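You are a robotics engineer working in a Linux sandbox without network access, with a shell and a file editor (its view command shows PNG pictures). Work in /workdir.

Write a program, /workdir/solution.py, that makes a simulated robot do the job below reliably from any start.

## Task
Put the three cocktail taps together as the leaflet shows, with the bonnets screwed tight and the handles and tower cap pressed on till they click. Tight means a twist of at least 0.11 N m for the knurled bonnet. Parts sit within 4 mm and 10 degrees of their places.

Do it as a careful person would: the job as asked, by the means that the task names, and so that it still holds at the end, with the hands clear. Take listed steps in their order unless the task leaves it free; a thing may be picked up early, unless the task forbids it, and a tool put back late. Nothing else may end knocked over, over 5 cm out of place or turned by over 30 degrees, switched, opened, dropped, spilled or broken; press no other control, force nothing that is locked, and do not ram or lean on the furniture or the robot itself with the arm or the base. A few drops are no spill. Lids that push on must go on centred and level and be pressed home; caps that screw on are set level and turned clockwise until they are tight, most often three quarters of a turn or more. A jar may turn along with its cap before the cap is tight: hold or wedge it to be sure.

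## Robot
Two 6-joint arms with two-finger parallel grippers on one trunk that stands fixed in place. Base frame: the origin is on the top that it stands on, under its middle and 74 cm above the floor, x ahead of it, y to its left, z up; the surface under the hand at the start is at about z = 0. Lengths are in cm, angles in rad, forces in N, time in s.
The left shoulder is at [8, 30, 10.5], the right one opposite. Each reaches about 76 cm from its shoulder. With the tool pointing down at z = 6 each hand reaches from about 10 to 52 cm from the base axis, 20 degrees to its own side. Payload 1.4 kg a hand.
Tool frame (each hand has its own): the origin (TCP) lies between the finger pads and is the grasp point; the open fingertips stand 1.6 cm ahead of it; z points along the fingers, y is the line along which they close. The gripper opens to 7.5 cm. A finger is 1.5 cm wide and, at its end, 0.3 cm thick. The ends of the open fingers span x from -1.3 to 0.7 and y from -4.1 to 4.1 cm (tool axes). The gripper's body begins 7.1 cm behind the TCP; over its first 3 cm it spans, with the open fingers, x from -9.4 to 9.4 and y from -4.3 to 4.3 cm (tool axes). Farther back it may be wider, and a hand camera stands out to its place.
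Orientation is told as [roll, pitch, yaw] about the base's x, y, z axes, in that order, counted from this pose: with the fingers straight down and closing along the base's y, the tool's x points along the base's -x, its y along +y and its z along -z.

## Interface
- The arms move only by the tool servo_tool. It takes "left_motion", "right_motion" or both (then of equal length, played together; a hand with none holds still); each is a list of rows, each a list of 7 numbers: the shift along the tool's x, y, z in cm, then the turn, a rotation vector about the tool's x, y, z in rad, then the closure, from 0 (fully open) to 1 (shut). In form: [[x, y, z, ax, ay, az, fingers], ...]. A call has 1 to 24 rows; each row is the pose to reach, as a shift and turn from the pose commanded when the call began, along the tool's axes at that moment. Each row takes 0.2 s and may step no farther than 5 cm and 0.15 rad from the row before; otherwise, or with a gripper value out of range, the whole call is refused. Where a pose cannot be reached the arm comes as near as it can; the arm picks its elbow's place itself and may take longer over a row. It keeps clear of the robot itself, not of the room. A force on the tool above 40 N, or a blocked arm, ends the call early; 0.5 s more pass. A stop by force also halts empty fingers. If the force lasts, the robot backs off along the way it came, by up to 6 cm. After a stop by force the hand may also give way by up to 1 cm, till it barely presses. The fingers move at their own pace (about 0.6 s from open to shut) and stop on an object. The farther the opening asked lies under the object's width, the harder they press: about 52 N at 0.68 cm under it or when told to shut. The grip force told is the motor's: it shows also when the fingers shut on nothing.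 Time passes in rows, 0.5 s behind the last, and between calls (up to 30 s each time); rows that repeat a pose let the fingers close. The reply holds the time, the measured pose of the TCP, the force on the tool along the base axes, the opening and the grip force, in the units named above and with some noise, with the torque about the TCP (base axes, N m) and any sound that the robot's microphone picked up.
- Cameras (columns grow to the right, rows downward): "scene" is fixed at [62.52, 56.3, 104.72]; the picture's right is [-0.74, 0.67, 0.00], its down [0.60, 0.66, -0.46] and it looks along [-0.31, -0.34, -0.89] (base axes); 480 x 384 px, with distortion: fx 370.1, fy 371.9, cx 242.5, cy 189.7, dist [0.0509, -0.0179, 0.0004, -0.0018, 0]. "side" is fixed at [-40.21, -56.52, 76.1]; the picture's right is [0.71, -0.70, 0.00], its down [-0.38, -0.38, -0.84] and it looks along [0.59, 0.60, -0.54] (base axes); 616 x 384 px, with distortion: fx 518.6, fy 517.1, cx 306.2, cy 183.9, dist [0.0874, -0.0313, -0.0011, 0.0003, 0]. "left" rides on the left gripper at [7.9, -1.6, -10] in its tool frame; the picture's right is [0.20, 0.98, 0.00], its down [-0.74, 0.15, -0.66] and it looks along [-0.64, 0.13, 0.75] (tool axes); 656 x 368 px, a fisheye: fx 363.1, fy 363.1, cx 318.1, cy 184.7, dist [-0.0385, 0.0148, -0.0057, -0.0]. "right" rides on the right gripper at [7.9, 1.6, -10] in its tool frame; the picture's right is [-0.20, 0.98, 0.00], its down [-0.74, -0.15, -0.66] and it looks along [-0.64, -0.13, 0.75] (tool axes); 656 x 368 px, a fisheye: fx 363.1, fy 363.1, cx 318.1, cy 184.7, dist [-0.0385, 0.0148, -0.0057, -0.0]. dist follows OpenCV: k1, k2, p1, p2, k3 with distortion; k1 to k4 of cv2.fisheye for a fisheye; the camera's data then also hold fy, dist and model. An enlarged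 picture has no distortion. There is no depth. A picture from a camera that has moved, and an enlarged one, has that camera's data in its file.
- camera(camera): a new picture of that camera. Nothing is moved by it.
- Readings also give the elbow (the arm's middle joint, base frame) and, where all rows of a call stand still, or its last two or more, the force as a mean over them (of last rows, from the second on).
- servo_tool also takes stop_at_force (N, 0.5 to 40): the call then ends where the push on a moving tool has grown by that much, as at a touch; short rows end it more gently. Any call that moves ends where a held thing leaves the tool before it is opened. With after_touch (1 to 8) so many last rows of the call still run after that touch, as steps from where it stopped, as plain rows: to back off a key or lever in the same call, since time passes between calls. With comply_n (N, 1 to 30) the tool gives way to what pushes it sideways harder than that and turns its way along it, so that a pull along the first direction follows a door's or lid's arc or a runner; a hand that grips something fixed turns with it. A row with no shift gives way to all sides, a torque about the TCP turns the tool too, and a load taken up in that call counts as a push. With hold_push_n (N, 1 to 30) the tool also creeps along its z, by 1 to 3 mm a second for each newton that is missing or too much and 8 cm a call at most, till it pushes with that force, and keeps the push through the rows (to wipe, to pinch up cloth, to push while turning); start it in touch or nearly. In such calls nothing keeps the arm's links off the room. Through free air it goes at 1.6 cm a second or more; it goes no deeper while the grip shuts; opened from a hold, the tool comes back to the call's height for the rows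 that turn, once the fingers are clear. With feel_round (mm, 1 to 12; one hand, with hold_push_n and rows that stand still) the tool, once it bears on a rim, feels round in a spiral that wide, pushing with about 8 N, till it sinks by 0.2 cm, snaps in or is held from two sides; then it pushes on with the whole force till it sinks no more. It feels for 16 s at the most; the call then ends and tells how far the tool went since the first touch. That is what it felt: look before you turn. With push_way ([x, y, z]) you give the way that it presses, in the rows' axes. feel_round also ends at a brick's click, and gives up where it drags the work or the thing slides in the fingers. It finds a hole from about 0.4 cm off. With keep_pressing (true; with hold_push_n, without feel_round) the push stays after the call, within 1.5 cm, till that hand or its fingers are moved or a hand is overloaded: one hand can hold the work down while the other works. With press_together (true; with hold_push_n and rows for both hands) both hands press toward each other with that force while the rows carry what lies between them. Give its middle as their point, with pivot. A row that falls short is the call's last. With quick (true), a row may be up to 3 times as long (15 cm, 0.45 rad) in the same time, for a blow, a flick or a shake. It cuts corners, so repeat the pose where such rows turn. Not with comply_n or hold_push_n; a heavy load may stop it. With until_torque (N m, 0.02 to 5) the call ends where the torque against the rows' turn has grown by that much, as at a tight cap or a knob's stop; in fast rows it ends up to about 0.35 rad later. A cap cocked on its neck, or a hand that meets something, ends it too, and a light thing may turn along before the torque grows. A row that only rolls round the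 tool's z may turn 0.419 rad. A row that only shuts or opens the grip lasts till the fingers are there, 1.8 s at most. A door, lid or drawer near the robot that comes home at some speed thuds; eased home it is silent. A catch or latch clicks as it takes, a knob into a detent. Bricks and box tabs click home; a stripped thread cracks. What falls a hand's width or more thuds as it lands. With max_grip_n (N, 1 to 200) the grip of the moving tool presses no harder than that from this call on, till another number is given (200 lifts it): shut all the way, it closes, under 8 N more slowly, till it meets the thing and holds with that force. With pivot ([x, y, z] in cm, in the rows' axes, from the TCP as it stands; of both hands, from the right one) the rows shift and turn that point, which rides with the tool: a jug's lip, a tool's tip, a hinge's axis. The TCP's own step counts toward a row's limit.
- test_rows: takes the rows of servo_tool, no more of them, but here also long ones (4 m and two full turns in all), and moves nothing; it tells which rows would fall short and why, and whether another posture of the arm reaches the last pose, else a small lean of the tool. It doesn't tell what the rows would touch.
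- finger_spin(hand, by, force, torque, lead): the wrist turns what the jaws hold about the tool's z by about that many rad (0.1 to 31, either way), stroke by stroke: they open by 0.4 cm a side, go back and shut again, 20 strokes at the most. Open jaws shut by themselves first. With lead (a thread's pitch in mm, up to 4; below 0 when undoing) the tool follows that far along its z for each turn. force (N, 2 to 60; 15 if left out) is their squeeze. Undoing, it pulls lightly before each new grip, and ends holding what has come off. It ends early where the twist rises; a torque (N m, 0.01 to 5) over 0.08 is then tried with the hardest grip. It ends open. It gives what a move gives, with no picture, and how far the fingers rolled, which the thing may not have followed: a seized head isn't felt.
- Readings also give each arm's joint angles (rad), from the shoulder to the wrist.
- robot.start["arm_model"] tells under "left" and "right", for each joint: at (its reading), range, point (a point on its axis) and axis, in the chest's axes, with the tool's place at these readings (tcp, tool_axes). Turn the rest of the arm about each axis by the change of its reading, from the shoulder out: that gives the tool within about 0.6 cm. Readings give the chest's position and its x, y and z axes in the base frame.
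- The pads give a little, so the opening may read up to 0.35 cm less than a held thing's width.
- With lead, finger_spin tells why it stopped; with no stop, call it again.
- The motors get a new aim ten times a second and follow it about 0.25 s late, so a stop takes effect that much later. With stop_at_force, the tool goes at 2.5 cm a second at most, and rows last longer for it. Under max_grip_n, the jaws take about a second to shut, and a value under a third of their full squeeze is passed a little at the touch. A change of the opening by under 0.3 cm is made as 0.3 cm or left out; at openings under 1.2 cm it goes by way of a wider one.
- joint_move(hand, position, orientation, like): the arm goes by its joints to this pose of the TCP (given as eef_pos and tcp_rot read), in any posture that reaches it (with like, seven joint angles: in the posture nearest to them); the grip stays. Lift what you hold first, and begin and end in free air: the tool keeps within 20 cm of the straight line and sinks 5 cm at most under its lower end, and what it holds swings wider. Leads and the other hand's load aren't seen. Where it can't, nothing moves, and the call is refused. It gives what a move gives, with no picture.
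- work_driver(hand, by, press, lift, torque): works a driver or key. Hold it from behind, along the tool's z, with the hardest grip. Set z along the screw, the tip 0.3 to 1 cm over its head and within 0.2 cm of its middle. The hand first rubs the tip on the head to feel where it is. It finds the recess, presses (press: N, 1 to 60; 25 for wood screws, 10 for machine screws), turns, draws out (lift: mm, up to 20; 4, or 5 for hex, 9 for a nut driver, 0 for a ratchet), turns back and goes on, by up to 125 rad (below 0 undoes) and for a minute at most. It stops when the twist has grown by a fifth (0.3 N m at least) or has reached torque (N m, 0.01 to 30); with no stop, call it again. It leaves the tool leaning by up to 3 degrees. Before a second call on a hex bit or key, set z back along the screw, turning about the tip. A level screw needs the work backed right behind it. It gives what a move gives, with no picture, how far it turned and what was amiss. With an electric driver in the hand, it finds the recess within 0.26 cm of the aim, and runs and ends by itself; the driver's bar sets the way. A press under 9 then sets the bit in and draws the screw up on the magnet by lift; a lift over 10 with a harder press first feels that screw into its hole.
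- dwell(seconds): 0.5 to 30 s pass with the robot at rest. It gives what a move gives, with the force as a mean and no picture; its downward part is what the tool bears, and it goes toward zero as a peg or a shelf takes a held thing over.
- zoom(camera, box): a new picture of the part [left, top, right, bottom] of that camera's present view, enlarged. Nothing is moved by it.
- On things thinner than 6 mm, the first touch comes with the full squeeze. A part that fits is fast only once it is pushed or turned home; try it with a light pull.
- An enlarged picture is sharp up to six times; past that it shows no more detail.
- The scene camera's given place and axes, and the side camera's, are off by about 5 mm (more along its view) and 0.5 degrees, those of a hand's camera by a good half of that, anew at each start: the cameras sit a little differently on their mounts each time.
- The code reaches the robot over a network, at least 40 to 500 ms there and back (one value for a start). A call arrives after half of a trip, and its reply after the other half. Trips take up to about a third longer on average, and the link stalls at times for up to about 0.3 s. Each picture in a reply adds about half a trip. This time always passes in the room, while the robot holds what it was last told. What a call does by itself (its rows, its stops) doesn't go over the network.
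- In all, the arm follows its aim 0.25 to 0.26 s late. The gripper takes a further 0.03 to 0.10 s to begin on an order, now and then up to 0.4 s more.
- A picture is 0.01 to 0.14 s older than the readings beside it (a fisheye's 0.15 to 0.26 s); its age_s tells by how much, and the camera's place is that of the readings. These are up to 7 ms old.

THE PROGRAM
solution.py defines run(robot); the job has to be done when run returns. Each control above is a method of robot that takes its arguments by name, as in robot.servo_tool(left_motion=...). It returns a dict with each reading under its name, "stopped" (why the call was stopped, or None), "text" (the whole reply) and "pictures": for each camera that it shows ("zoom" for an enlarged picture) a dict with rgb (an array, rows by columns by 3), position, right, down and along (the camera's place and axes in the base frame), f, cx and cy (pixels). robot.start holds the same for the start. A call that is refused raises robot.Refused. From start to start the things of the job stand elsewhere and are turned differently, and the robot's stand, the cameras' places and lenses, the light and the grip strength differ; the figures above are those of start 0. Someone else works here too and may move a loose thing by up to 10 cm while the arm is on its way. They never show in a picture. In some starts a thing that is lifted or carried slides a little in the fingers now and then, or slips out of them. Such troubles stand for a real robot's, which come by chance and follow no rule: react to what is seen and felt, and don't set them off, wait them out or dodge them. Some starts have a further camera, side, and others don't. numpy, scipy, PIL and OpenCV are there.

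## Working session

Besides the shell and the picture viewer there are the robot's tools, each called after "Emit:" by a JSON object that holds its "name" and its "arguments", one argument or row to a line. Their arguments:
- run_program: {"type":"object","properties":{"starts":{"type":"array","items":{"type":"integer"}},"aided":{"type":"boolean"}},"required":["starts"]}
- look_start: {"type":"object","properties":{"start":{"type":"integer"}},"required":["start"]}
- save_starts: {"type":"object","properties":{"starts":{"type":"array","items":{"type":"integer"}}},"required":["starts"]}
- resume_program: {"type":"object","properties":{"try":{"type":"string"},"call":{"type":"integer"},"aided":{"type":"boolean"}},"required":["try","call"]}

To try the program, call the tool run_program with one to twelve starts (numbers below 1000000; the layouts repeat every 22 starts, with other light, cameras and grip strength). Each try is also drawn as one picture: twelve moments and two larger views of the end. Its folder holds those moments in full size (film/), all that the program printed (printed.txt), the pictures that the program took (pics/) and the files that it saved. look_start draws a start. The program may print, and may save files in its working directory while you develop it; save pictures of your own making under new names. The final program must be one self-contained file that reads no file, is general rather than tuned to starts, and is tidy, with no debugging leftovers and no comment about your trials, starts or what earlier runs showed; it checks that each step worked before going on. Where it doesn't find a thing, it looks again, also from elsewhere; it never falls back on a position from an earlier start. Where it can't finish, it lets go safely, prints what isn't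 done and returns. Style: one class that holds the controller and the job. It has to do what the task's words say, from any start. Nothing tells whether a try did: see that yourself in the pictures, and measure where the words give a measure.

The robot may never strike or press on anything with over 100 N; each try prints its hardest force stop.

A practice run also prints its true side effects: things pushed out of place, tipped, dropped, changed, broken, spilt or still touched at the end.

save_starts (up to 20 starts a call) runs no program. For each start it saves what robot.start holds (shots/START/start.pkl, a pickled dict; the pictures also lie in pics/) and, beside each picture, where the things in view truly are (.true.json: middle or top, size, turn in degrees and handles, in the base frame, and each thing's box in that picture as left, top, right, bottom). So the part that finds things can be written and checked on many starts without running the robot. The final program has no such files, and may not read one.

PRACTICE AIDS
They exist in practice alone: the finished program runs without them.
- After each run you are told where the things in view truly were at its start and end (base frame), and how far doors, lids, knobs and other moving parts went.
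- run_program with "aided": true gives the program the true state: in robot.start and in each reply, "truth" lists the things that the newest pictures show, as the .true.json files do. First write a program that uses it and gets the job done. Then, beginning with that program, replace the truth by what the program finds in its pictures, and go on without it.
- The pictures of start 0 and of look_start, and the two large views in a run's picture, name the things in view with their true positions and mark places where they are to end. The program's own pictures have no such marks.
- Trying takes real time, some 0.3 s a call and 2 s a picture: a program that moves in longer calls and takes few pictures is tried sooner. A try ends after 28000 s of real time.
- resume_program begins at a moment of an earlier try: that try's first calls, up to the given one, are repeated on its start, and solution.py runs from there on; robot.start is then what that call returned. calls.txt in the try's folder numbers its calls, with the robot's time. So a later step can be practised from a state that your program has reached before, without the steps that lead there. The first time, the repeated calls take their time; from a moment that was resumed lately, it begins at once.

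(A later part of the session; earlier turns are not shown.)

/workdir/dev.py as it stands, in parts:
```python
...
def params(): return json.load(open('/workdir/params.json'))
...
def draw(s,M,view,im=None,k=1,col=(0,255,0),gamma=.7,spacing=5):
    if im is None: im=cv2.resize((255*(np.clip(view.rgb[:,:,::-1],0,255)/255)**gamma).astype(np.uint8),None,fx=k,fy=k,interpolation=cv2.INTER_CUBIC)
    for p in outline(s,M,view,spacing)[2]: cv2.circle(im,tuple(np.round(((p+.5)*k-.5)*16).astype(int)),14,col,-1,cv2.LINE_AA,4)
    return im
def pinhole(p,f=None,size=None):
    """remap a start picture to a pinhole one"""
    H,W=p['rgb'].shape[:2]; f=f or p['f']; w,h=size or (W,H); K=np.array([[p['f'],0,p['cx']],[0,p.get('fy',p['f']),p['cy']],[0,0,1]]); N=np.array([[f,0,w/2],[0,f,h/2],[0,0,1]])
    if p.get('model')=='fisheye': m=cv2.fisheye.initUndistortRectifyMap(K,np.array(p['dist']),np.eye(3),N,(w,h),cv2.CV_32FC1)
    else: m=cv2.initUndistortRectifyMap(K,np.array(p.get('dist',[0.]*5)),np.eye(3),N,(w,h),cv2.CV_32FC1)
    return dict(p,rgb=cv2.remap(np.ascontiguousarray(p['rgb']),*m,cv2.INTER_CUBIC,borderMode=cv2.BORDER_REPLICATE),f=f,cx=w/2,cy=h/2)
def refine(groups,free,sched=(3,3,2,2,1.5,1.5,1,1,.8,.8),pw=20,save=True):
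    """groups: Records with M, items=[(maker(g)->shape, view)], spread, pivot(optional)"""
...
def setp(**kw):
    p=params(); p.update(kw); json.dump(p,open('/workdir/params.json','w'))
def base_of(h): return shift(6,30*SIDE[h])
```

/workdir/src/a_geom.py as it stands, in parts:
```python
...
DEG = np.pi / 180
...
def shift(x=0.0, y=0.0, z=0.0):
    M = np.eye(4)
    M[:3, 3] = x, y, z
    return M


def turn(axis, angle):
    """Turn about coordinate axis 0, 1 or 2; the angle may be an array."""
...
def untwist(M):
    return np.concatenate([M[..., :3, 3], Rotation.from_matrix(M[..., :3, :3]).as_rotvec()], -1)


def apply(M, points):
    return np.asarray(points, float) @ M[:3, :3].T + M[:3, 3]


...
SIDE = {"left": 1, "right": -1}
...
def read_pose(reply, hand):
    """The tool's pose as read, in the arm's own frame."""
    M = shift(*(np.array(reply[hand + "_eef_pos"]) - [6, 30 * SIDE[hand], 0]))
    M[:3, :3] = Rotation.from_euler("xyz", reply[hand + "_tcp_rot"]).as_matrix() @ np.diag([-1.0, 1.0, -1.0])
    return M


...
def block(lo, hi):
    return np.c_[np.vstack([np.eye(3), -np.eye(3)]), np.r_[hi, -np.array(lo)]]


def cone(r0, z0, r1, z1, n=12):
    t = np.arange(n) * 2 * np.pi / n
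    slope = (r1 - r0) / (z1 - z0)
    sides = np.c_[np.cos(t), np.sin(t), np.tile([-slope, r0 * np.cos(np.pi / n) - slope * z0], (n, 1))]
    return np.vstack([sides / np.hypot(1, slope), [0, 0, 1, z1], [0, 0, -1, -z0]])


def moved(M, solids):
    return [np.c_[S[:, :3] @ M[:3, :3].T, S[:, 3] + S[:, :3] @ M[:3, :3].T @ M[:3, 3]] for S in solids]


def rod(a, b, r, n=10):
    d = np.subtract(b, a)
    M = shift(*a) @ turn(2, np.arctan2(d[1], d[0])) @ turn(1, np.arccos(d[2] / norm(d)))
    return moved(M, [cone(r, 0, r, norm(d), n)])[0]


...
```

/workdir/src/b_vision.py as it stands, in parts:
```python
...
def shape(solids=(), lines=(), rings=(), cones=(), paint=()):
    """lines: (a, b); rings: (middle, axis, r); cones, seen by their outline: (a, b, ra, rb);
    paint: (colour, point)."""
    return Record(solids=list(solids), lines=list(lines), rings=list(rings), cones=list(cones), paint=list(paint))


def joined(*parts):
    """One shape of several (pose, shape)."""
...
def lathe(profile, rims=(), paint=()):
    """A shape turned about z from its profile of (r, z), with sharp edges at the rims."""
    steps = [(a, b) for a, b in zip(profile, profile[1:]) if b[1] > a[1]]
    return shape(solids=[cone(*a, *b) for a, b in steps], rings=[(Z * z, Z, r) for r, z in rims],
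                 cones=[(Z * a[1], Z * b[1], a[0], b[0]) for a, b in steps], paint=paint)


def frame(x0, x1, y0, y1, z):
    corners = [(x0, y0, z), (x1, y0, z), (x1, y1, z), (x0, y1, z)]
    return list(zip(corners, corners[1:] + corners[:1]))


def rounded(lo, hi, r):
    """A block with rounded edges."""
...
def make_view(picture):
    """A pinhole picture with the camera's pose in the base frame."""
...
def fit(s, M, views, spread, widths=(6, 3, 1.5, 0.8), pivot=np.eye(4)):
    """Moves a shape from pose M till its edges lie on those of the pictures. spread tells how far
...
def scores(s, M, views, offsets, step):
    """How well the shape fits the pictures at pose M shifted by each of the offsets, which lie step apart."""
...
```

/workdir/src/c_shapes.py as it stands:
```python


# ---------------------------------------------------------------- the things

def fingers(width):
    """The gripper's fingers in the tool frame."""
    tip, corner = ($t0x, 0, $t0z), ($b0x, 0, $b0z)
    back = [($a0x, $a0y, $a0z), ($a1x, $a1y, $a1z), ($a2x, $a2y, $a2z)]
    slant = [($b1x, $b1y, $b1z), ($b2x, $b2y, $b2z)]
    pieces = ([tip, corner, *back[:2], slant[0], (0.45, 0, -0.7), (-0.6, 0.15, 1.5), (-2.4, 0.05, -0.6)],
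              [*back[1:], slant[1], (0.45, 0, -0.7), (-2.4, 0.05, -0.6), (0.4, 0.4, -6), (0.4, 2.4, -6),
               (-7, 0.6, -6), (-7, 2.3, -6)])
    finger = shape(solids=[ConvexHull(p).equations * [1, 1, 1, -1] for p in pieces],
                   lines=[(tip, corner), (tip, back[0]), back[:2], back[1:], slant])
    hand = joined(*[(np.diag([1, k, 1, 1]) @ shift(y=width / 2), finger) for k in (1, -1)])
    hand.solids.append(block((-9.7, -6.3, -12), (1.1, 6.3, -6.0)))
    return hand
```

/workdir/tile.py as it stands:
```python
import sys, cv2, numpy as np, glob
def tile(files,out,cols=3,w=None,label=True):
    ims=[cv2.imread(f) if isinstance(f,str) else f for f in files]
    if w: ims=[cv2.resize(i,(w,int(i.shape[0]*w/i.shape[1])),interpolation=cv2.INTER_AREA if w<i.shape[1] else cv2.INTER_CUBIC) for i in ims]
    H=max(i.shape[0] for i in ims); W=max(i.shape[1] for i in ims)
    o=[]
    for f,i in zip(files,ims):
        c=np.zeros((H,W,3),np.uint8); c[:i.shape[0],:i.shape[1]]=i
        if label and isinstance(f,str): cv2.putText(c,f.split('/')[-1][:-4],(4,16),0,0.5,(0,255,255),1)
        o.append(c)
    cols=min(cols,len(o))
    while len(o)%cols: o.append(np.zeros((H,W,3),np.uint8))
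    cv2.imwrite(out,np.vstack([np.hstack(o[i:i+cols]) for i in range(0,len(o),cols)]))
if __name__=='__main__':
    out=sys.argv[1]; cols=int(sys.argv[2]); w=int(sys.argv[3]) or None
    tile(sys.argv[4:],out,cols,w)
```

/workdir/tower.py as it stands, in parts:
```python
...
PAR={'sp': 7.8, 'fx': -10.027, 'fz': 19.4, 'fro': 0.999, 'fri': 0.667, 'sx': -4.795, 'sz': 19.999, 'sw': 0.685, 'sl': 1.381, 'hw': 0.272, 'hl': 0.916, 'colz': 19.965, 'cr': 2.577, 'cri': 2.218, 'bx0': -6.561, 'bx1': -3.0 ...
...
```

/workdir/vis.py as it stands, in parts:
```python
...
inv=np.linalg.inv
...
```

View /workdir/view/a.png

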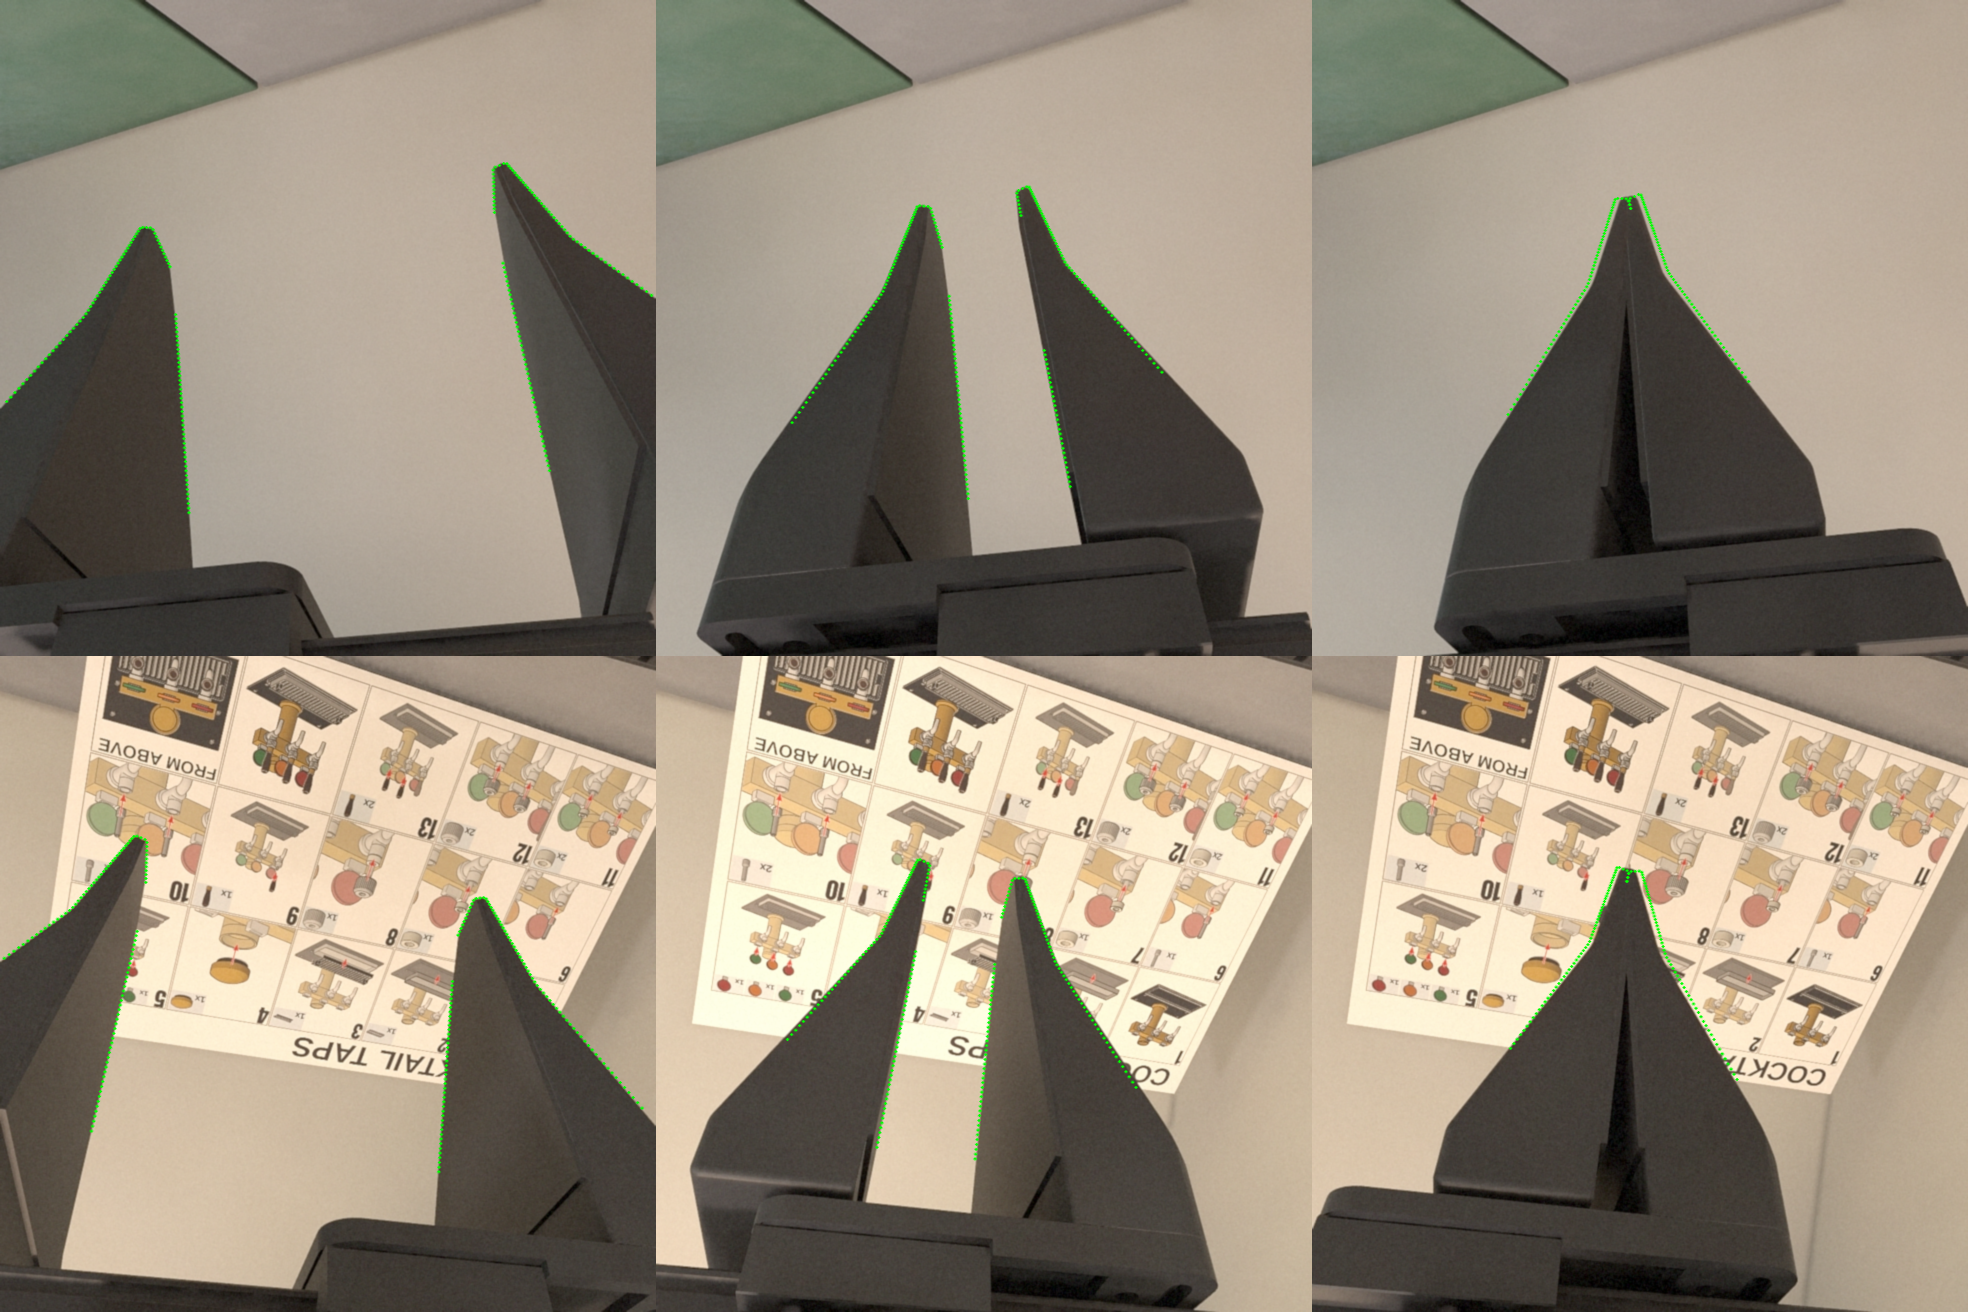

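```bash
cd /workdir; cat > f1.py <<'EOF'
from dev import *
setp(a2y=2.1,a1y=.7)
L=pickle.load(open('runs/009_start3/log.pkl','rb')); groups=[]; sp=[.3]*3+[.006]*3
for ids in ((6,7,8),(10,11,12)):
    items=[]
    for i in ids:
        e=L[i]; h=e['h']; v=make_view(e['pic']); v.pose=inv(base_of(h)@read_pose(e['read'],h))@v.pose; w=e['read'][h+'_width']
        items.append((lambda g,w=w:g['fingers'](w),v))
    piv=shift(7.9,-1.65*SIDE[h],-10)
    M=fit(fingers(7.5),np.eye(4),[items[0][1]],sp,(16,10,6,3),piv).pose
    groups.append(Record(M=M,items=items,spread=sp,pivot=piv))
g=refine(groups,list(params())[:19],sched=(6,6,4,4,3,3,2,2,1.5,1.5,1,1,.8,.8,.8),pw=100)
more=[]
for s in range(20):
    st=pickle.load(open(f'shots/{s}/start.pkl','rb'))
    for h in SIDE:
        v=make_view(pinhole(st['pictures'][h],420,(560,440))); v.pose=inv(base_of(h)@read_pose(st,h))@v.pose; piv=shift(*v.pose[:3,3])
        F=g['fingers'](7.5); r=fit(F,np.eye(4),[v],sp,(12,8,5,3,1.5,.8),piv)
        print(s,h,v.pose[:3,3].round(2),st['pictures'][h]['f'],round(r.match,2),untwist(inv(piv)@r.pose@piv))
        if r.match>.75: more.append(untwist(inv(piv)@r.pose@piv))
print(np.mean(more,0),np.std(more,0),len(more))
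for G in groups: print(untwist(inv(G.pivot)@G.M@G.pivot))
EOF
time python3 f1.py
```

```text
{'t0x': 0.582, 't0z': 1.612, 'b0x': -0.593, 'b0z': 1.556, 'a0x': 0.622, 'a0y': 0.275, 'a0z': 1.682, 'a1x': 0.637, 'a1y': 0.771, 'a1z': -1.11, 'a2x': 0.645, 'a2y': 2.035, 'a2z': -4.14, 'b1x': -1.241, 'b1y': -0.015, 'b1z': 0.753, 'b2x': -4.255, 'b2y': 0.167, 'b2z': -2.649}
[0.85 0.85]
0 left [  7.83  -1.64 -10.  ] 363.1 0.81 [-0.096  0.247 -0.086  0.     0.002 -0.001]
0 right [  7.99   1.63 -10.  ] 363.1 0.84 [ 0.055  0.274  0.116 -0.005 -0.003  0.001]
1 left [  7.82  -1.7  -10.02] 363.1 0.8 [ 0.259 -0.06  -0.494  0.003  0.004 -0.001]
1 right [  7.97   1.7  -10.01] 363.1 0.84 [ 0.416 -0.05  -0.552  0.001  0.001 -0.001]
2 left [  7.94  -1.68 -10.01] 363.1 0.83 [ 0.428 -0.061 -0.255  0.002 -0.001  0.003]
2 right [ 7.73  1.66 -9.99] 363.1 0.85 [-0.18   0.141 -0.014  0.001 -0.001  0.   ]
3 left [ 7.9  -1.7  -9.99] 363.1 0.82 [-0.456 -0.31   0.077 -0.     0.002  0.002]
3 right [ 7.86  1.78 -9.98] 363.1 0.84 [ 0.119  0.097 -0.214  0.     0.006 -0.001]
4 left [ 7.89 -1.56 -9.99] 363.1 0.84 [ 0.107  0.046 -0.098 -0.001  0.005  0.003]
4 right [ 7.82  1.56 -9.97] 363.1 0.85 [ 0.167 -0.106 -0.266 -0.004 -0.001  0.002]
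5 left [  7.93  -1.61 -10.02] 363.1 0.85 [ 0.292 -0.286 -0.315  0.003  0.004 -0.002]
5 right [ 7.78  1.63 -9.97] 363.1 0.84 [-0.464 -0.259 -0.067 -0.003  0.     0.001]
6 left [  7.87  -1.57 -10.02] 363.1 0.82 [ 0.027  0.012 -0.096  0.004  0.    -0.004]
6 right [  7.87   1.53 -10.  ] 363.1 0.84 [ 0.057 -0.177 -0.256 -0.003  0.006  0.002]
7 left [  7.85  -1.65 -10.03] 363.1 0.81 [-0.02  -0.195 -0.515  0.004 -0.001  0.   ]
7 right [ 7.91  1.69 -9.99] 363.1 0.82 [-0.186 -0.122  0.119 -0.     0.001  0.001]
8 left [ 7.88 -1.58 -9.98] 363.1 0.86 [ 0.197 -0.146 -0.596  0.003  0.    -0.002]
8 right [ 7.82  1.59 -9.98] 363.1 0.84 [-0.041  0.138  0.274 -0.002 -0.     0.001]
9 left [  7.89  -1.67 -10.  ] 363.1 0.84 [-0.211 -0.443  0.212  0.001  0.002  0.005]
9 right [ 7.91  1.73 -9.99] 363.1 0.84 [-0.223  0.017  0.327 -0.001 -0.002 -0.002]
10 left [ 7.9  -1.62 -9.98] 363.1 0.82 [ 0.203 -0.065 -0.335  0.01  -0.001 -0.002]
10 right [  7.77   1.64 -10.  ] 363.1 0.84 [ 0.321  0.266 -0.512 -0.002  0.    -0.002]
11 left [ 7.9  -1.59 -9.98] 363.1 0.83 [-0.333 -0.052 -0.052  0.001 -0.005  0.002]
11 right [ 7.74  1.57 -9.97] 363.1 0.85 [ 0.113 -0.337  0.048  0.005 -0.001 -0.001]
12 left [ 7.84 -1.56 -9.99] 363.1 0.82 [-0.118  0.069 -0.169  0.004 -0.001 -0.003]
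12 right [ 7.85  1.48 -9.99] 363.1 0.83 [-0.014 -0.03  -0.409  0.002 -0.004 -0.002]
13 left [ 7.88 -1.6  -9.97] 363.1 0.81 [0.136 0.013 0.178 0.    0.002 0.004]
13 right [ 7.8   1.47 -9.98] 363.1 0.84 [-0.178 -0.026  0.001  0.005  0.    -0.004]
14 left [  7.87  -1.56 -10.01] 363.1 0.85 [-0.213  0.277 -0.131  0.003  0.003 -0.   ]
14 right [ 7.83  1.53 -9.99] 363.1 0.84 [ 0.078 -0.025  0.055 -0.003  0.001  0.003]
15 left [  7.89  -1.6  -10.  ] 363.1 0.81 [ 0.173 -0.02  -0.324  0.001 -0.002 -0.   ]
15 right [ 7.79  1.56 -9.99] 363.1 0.84 [-0.473  0.044  0.415  0.004 -0.    -0.002]
16 left [ 7.81 -1.62 -9.98] 363.1 0.84 [-0.21   0.07  -0.155  0.003  0.001 -0.002]
16 right [ 8.    1.63 -9.98] 363.1 0.85 [ 0.035  0.234 -0.104 -0.002 -0.003 -0.001]
17 left [ 7.89 -1.69 -9.99] 363.1 0.81 [ 0.358 -0.05  -0.355  0.005  0.001  0.002]
17 right [ 7.92  1.76 -9.95] 363.1 0.84 [-0.023 -0.027  0.153 -0.001 -0.002 -0.001]
18 left [ 7.89 -1.69 -9.97] 363.1 0.82 [-0.453 -0.08  -0.319  0.003 -0.002 -0.001]
18 right [  7.88   1.78 -10.02] 363.1 0.78 [-0.332  0.05   0.155 -0.004  0.003 -0.001]
19 left [ 7.89 -1.62 -9.96] 363.1 0.85 [-0.707 -0.026  0.425  0.005 -0.001 -0.003]
19 right [ 7.73  1.68 -9.98] 363.1 0.85 [-0.469 -0.024  0.157  0.004 -0.001 -0.003]
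[-0.047 -0.025 -0.099  0.001  0.    -0.   ] [0.272 0.164 0.266 0.003 0.003 0.002] 40
[ 0.111  0.149 -0.239  0.003  0.007  0.001]
[-0.457 -0.245  0.081 -0.001  0.002  0.004]
real	0m2.166s
user	0m2.237s
sys	0m0.112s
```

```bash
cd /workdir; python3 -c "
from dev import *
p=params()
for k in list(p):
    if k.endswith('z'): p[k]-=.08
    if k.endswith('x'): p[k]-=.04
setp(**p)
L=pickle.load(open('runs/008_start6/log.pkl','rb'))
def im(i,box,g=.45,w=640):
    a=L[i]['pic']['rgb'][::-1,::-1,::-1][box[1]:box[3],box[0]:box[2]].astype(np.float32); a=np.clip(a/np.percentile(a,98),0,1)**g
    return cv2.resize((a*255).astype(np.uint8),(w,w),interpolation=cv2.INTER_CUBIC)
tile([im(18,(20,320,240,540)),im(18,(320,150,500,330)),im(13,(380,420,620,656)),im(15,(0,0,656,656)),im(16,(400,440,616,656)),im(17,(240,170,420,350))],'view/a.png',3)
"
```

```text
(no output)
```

View /workdir/view/a.png

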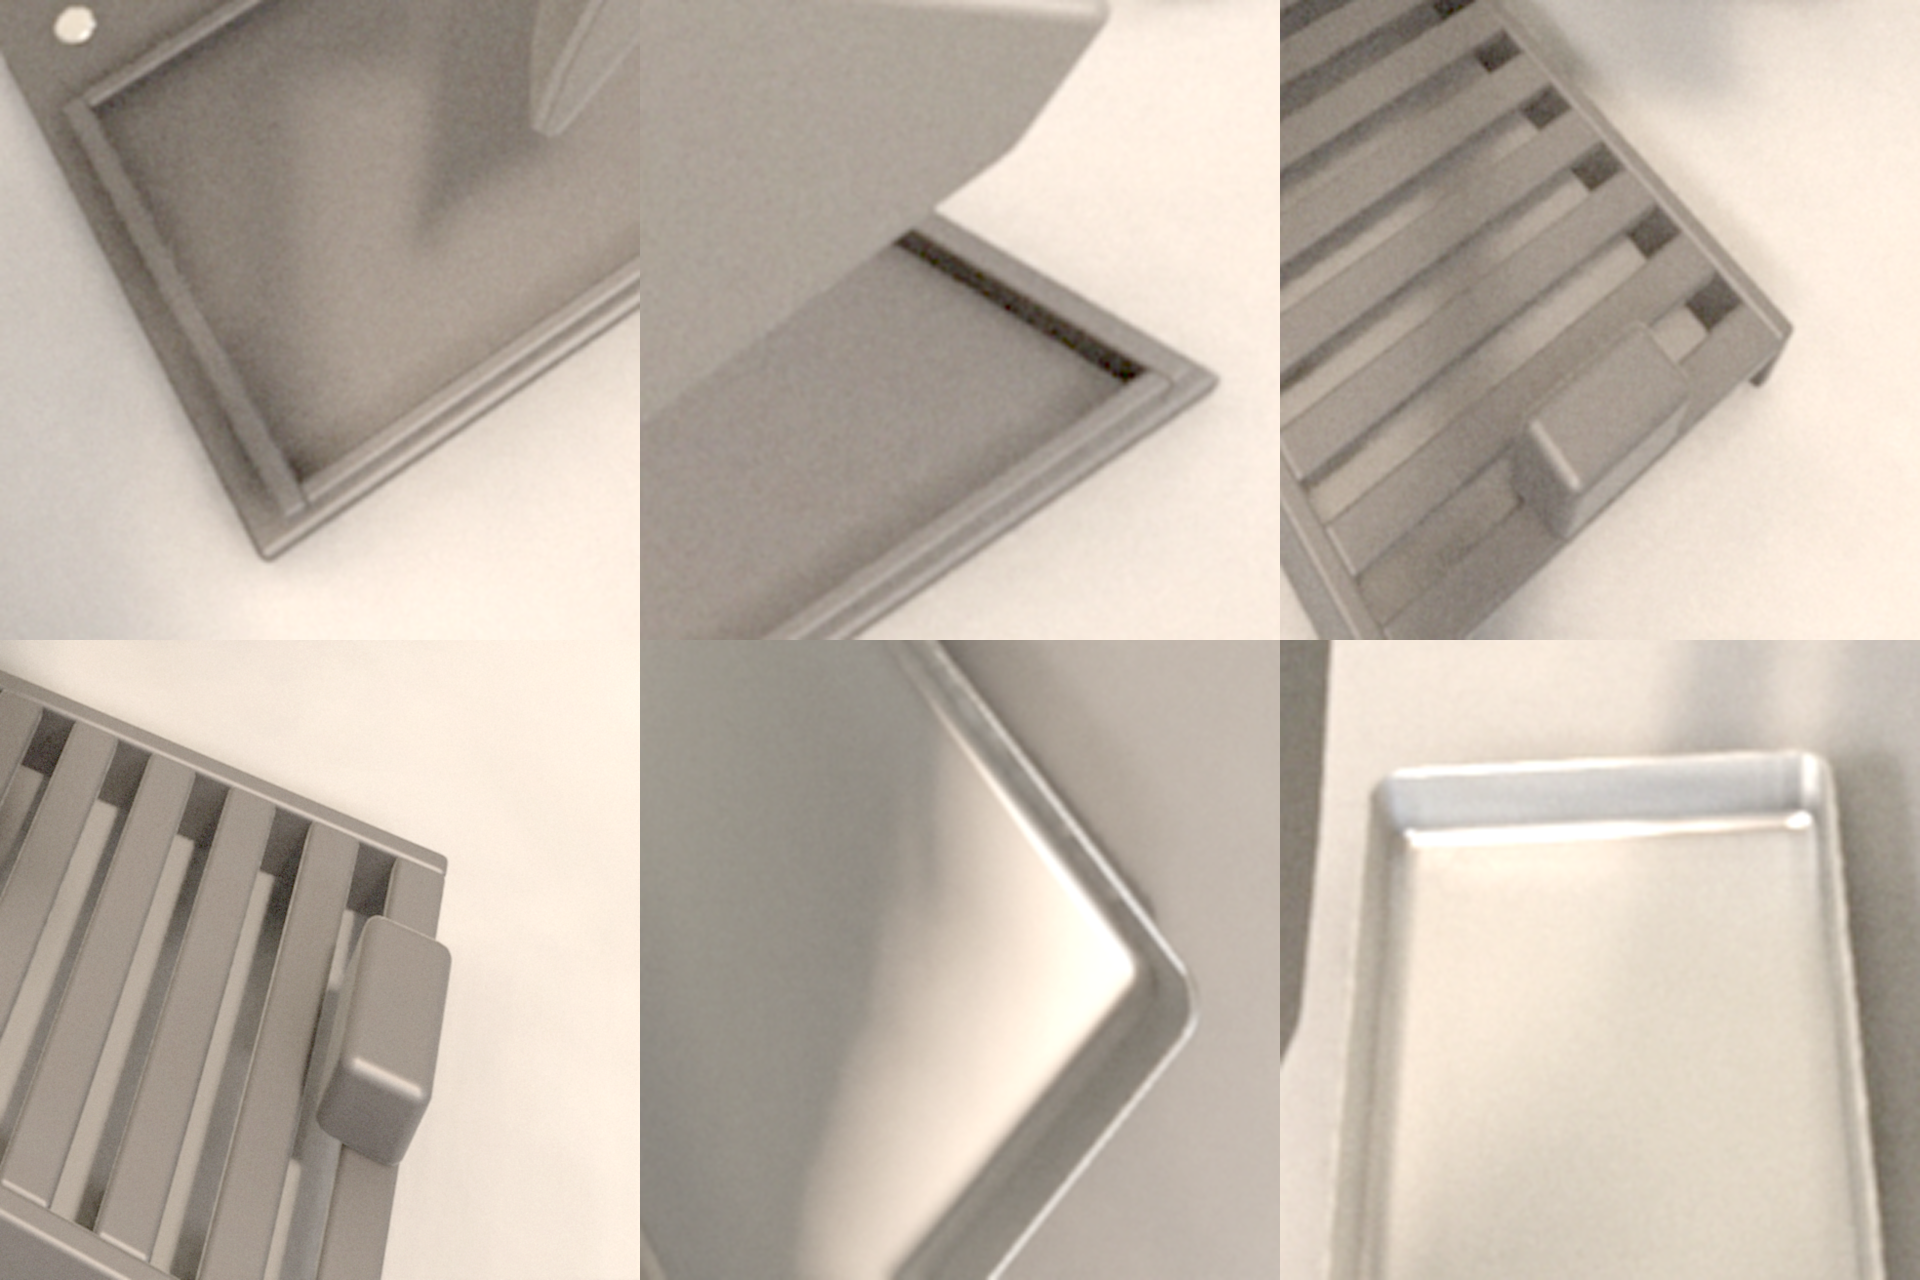

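```bash
cd /workdir; cat >> src/c_shapes.py <<'EOF'


TAPS = (7.8, 0.0, -7.8)
NECK_X, NECK_Z, SLOT_X, SLOT_Z, COLUMN_Z, SEAT_X, PLATE_Z = $fx, 19.4, $sx, $sz, $colz, $seatx, 0.6
BADGES = ("red", "orange", "green")
RACK_ROW = {"green": 7.0, "red": 0.0, "orange": -7.0}


def tower_shape():
    top = [(-4.8, y, 18.5) for y in (-9.8, -5.5, -2.5, 2.5, 5.5, 9.8)]
    sides = [(x, y, 16.6) for x in (-6.6, -3.0) for y in (-10, -5, -3, 3, 5, 10)]
    column = [(2.6 * np.cos(a), 2.6 * np.sin(a), z) for a in np.arange(6) * 60 * DEG for z in (4, 10)]
    body = shape(
        solids=[block(($px0, -13.5, 0), ($px1, 13.5, PLATE_Z)), cone($cr, 0, $cr, COLUMN_Z, 20),
                block((-3.2, -1.6, 15), (-1, 1.6, 18.4))],
        lines=frame($px0, $px1, -13.5, 13.5, $pz) + frame(SEAT_X - $seata, SEAT_X + $seata, -$seatb, $seatb, $seatz),
        rings=[(Z * COLUMN_Z, Z, $cr), (Z * COLUMN_Z, Z, $cri), (Z * $footz, Z, $fr)]
        + [((x, y, PLATE_Z), Z, 0.48) for x in ($wx0, $wx1) for y in ($wy, -$wy)],
        cones=[(Z * 2, Z * 19.9, $cr, $cr)],
        paint=[("brass", p) for p in top + sides + column]
        + [("dark", (x, y, PLATE_Z)) for x in (-15, -9, 1) for y in (-10, -5, 5, 10)])
    tap = shape(
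        solids=[block((SLOT_X - $sw, -$sl, 18), (SLOT_X + $sw, $sl, SLOT_Z)),
                rod((NECK_X, 0, 16.5), (NECK_X, 0, NECK_Z), $fro, 12), rod((-6.5, 0, 16.4), (-11.4, 0, 16.4), 1.2),
                rod((-6.5, 0, 16.4), (-7.7, 0, 16.4), 1.6), rod((-11.2, 0, 16.4), (-12.5, 0, 15.3), 0.9, 6),
                rod((-12.4, 0, 15.8), (-13.2, 0, 12.3), 0.75, 6)],
        lines=frame(SLOT_X - $hw, SLOT_X + $hw, -$hl, $hl, SLOT_Z)
        + frame(SLOT_X - $sw, SLOT_X + $sw, -$sl, $sl, SLOT_Z),
        rings=[((NECK_X, 0, NECK_Z), Z, r) for r in ($fro, $fri)],
        cones=[((NECK_X, 0, 17.7), (NECK_X, 0, NECK_Z - 0.1), $fro, $fro),
               (($sp0x, 0, 14.6), ($sp1x, 0, 12.6), $sp0r, $sp1r)])
    bar = rounded(($bx0, -$by, $bz0), ($bx1, $by, $bz1), $br)
    return joined((np.eye(4), body), (np.eye(4), bar), *[(shift(y=y), tap) for y in TAPS])


def badge_shape(colour):
    disc = lathe([($dr, -$dt), ($dr, $dt)], [($dr, -$dt), ($dr, $dt)],
                 [(colour, (x, y, z)) for x, y in ((1.5, 0), (-1.5, 0), (1.2, 1.2), (-1.2, -1.2)) for z in (0.4, -0.4)])
    tab = shape(solids=[block((-0.25, -$tabw, 0), (0.25, $tabw, 1.7))],
                lines=[((x, y, 0.2), (x, y, 1.6)) for x in (-0.25, 0.25) for y in (-$tabw, $tabw)]
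                + frame(-$tabt, $tabt, -$tabb, $tabb, $tabz))
    return joined((shift(z=$dz) @ turn(1, np.pi / 2), disc), (np.eye(4), tab))


def rack_shape():
    board = shape(solids=[block((-$rx0, -$ry, 0), ($rx1, $ry, 1.4))],
                  lines=frame(-$rx0, $rx1, -$ry, $ry, 1.4) + frame(-$rx2, $rx3, -$ry2, $ry2, 0),
                  paint=[("wood", (x, y, 1.4)) for x in (-6, -2.7, 2.7, 6) for y in (-9.5, -3.5, 3.5, 9.5)])
    holder = shape(solids=[block((-0.75, -1.45, 1.4), (0.75, 1.45, $holdz))])
    return joined((np.eye(4), board), *[(shift(y=y), holder) for y in RACK_ROW.values()])


def tray_shape():
    a, b, h = $traya, $trayb, 2.2
    walls = [block((-a, -b, 0), (a, b, 0.1))] + [block((x - 0.06, -b, 0), (x + 0.06, b, h)) for x in (a, -a)] \
        + [block((-a, y - 0.06, 0), (a, y + 0.06, h)) for y in (b, -b)]
    rim = [((x, 0.6 - b, h), (x, b - 0.6, h)) for x in (a, -a)] + [((0.6 - a, y, h), (a - 0.6, y, h)) for y in (b, -b)]
    return shape(solids=walls, lines=rim + frame(-$trayc, $trayc, -$trayd, $trayd, $trayz))


def grate_shape():
    a, b, h = $ga, $gb, 1.8
    bars = shape(solids=[block((-a, -b, 1.1), (a, b, h))]
                 + [block((x - 0.15, -b, 0), (x + 0.15, b, h)) for x in (a - 0.15, 0.15 - a)],
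                 lines=frame(-a, a, -b, b, $gh) + [((x, -b, 0), (x, b, 0)) for x in (a, -a)],
                 paint=[("dark", (x, y, h)) for x in (-3, 0, 3) for y in np.linspace(-10.5, 10.5, 8)])
    tab = rounded((-$gta, -$gtb, 1.8), ($gta, $gtb, $gtz), 0.15)
    return joined((np.eye(4), bars), (shift(y=$gty), tab), (shift(y=-$gty), tab))


SHAPES = {
    "tower": tower_shape(), "rack": rack_shape(), "tray": tray_shape(), "grate": grate_shape(),
    **{colour: badge_shape(colour) for colour in BADGES},
    "cap": lathe([($c0r, 0), ($c0r, $c0z), ($c1r, $c0z), ($c1r, $c1z), ($c2r, $c2z), (0.5, $c3z)],
                 [($c0r, 0), ($c1r, $c0z), ($c1r, $c1z)],
                 [("brass", (x, y, 2.7)) for x in (-1.2, 1.2) for y in (-1.2, 1.2)]),
    "lever": lathe([($l0r, 0), ($l1r, $l1z), ($l1r, $l2z), ($l2r, $l3z), ($l2r, $l4z), ($l3r, 4.6)],
                   [($l0r, 0), ($l2r, $l4z), ($l3r, 4.6)]),
    "bush": lathe([($ur, 0), ($ur, $uz), ($ur2, 1.0)], [($ur, $uz0), ($ur, $uz), ($uh, 1.0)],
                  [("white", (x, y, 1.0)) for x in (-0.5, 0.5) for y in (-0.5, 0.5)]),
    "bonnet": lathe([($nr, 0), ($nr, $nz), ($nr2, 2.2)], [($nr, $nz0), ($nr, $nz), ($nr2, 2.2), ($nh, 2.2)]),
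    "handle": lathe([($h0r, 0), ($h0r, $h0z), ($h1r, $h0z), ($h2r, $h2z), ($h3r, $h3z), ($h4r, $h4z), ($h5r, 8.2)],
                    [($h0r, 0), ($h0r, $h0z), ($h5r, 8.2)]),
}
EOF
python3 - <<'EOF'
import json
from tower import PAR
p=json.load(open('params.json')); p.update(PAR)
p.update(seatx=-11.6,seata=4.65,seatb=12.2,seatz=1.1,sp0x=-12.85,sp1x=-13.15,sp0r=.7,sp1r=.55,dr=2.5,dt=.36,dz=4.0,tabw=.88,tabt=.2,tabb=.8,tabz=0,rx0=7.5,rx1=7.5,ry=11,rx2=7.5,rx3=7.5,ry2=11,holdz=2.7,
 traya=4.5,trayb=12,trayc=4.3,trayd=11.8,trayz=.15,ga=4.05,gb=11.5,gh=1.8,gta=1.3,gtb=.55,gtz=3.2,gty=10.7,c0r=2.15,c0z=.9,c1r=2.7,c1z=2.1,c2r=1.8,c2z=2.6,c3z=2.9,
 l0r=.55,l1r=.65,l1z=.1,l2z=.9,l2r=.4,l3z=1.45,l4z=4.5,l3r=.3,ur=.95,uz=.94,ur2=.89,uz0=.05,uh=.46,nr=1.45,nz=1.7,nr2=1.13,nz0=.05,nh=.46,h0r=.8,h0z=1.25,h1r=.72,h2r=.95,h2z=4,h3r=1.2,h3z=6.6,h4r=1.05,h4z=7.7,h5r=.6)
json.dump(p,open('params.json','w'))
EOF
cat >> dev.py <<'EOF'
def grid(r,step,dims=2):
    a=np.arange(-r,r+1e-6,step); return np.array([(x,y,0) for x in a for y in a])
def coarse(s,M,v,r=3,step=.4,yaws=(0,),depths=(0,)):
    """shift across the view"""
    best=(-9,M); d=apply(M,(0,0,0))-v.pose[:3,3]; d/=norm(d); u=np.cross(d,v.pose[:3,0]); u/=norm(u); off=grid(r,step)@np.array([u,np.cross(d,u),d])
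    for a in yaws:
        for dd in depths:
            N=shift(*(d*dd))@M@turn(2,a*DEG); sc=scores(s,N,[v],off,step); i=sc.argmax()
            if sc[i]>best[0]: best=(sc[i],shift(*off[i])@N)
    return best[1]
def handview(e,mount=np.eye(4)):
    h=e['h']; v=make_view(e['pic']); F=base_of(h)@read_pose(e['read'],h); v.pose=F@mount@inv(F)@v.pose; v.screens=moved(F,fingers(e['read'][h+'_width']).solids); v.tool=F; return v
EOF
cat > f2.py <<'EOF'
from dev import *
groups=[]
for s in (6,3):
    st,W0,out=pickle.load(open(f't3_{s}.pkl','rb')); L=[e for e in pickle.load(open(f'runs/007_start{s}/log.pkl','rb')) if 'pic' in e]
    print(len(out),len(L),out[0].keys())
    for e,o in list(zip(L,out))[::2]:
        v=handview(e); r=fit(SHAPES['tower'],v.pose@o['M'],[v],[1]*3+[.05]*3,(2,1,.8),shift(-8,0,12))
        if o['Q']>.72: groups.append(Record(M=r.pose,items=[(lambda g:g['SHAPES']['tower'],v)],spread=[1]*3+[.05]*3))
print(len(groups))
g=refine(groups,'seatx seata seatb seatz sp0x sp1x sp0r sp1r pz fr footz'.split(),sched=(3,2,2,1.5,1.5,1,1,.8),pw=100)
tile([draw(g['SHAPES']['tower'],G.M,G.items[0][1],k=2.2,gamma=.5,spacing=4)[::-1,::-1][500:,200:1200] for G in groups[3::9][:4]],'view/a.png',2)
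EOF
time python3 f2.py
```

```text
52 52 dict_keys(['h', 'C', 'M', 'q', 'Q', 'n', 'read'])
52 52 dict_keys(['h', 'C', 'M', 'q', 'Q', 'n', 'read'])
40
{'seatx': -12.12, 'seata': 4.677, 'seatb': 12.177, 'seatz': 1.229, 'sp0x': -12.748, 'sp1x': -13.034, 'sp0r': 0.693, 'sp1r': 0.46, 'pz': 0.372, 'fr': 3.44, 'footz': 1.014}
[0.79 0.77 0.79 0.77 0.77 0.78 0.79 0.8  0.8  0.82 0.81 0.8  0.78 0.8  0.8  0.81 0.81 0.8  0.81 0.8  0.81 0.8  0.8  0.81 0.81 0.81 0.81 0.8  0.81 0.81 0.82 0.81 0.79 0.79 0.8  0.82 0.81
 0.81 0.81 0.79]
real	0m6.758s
user	0m12.539s
sys	0m0.543s
```

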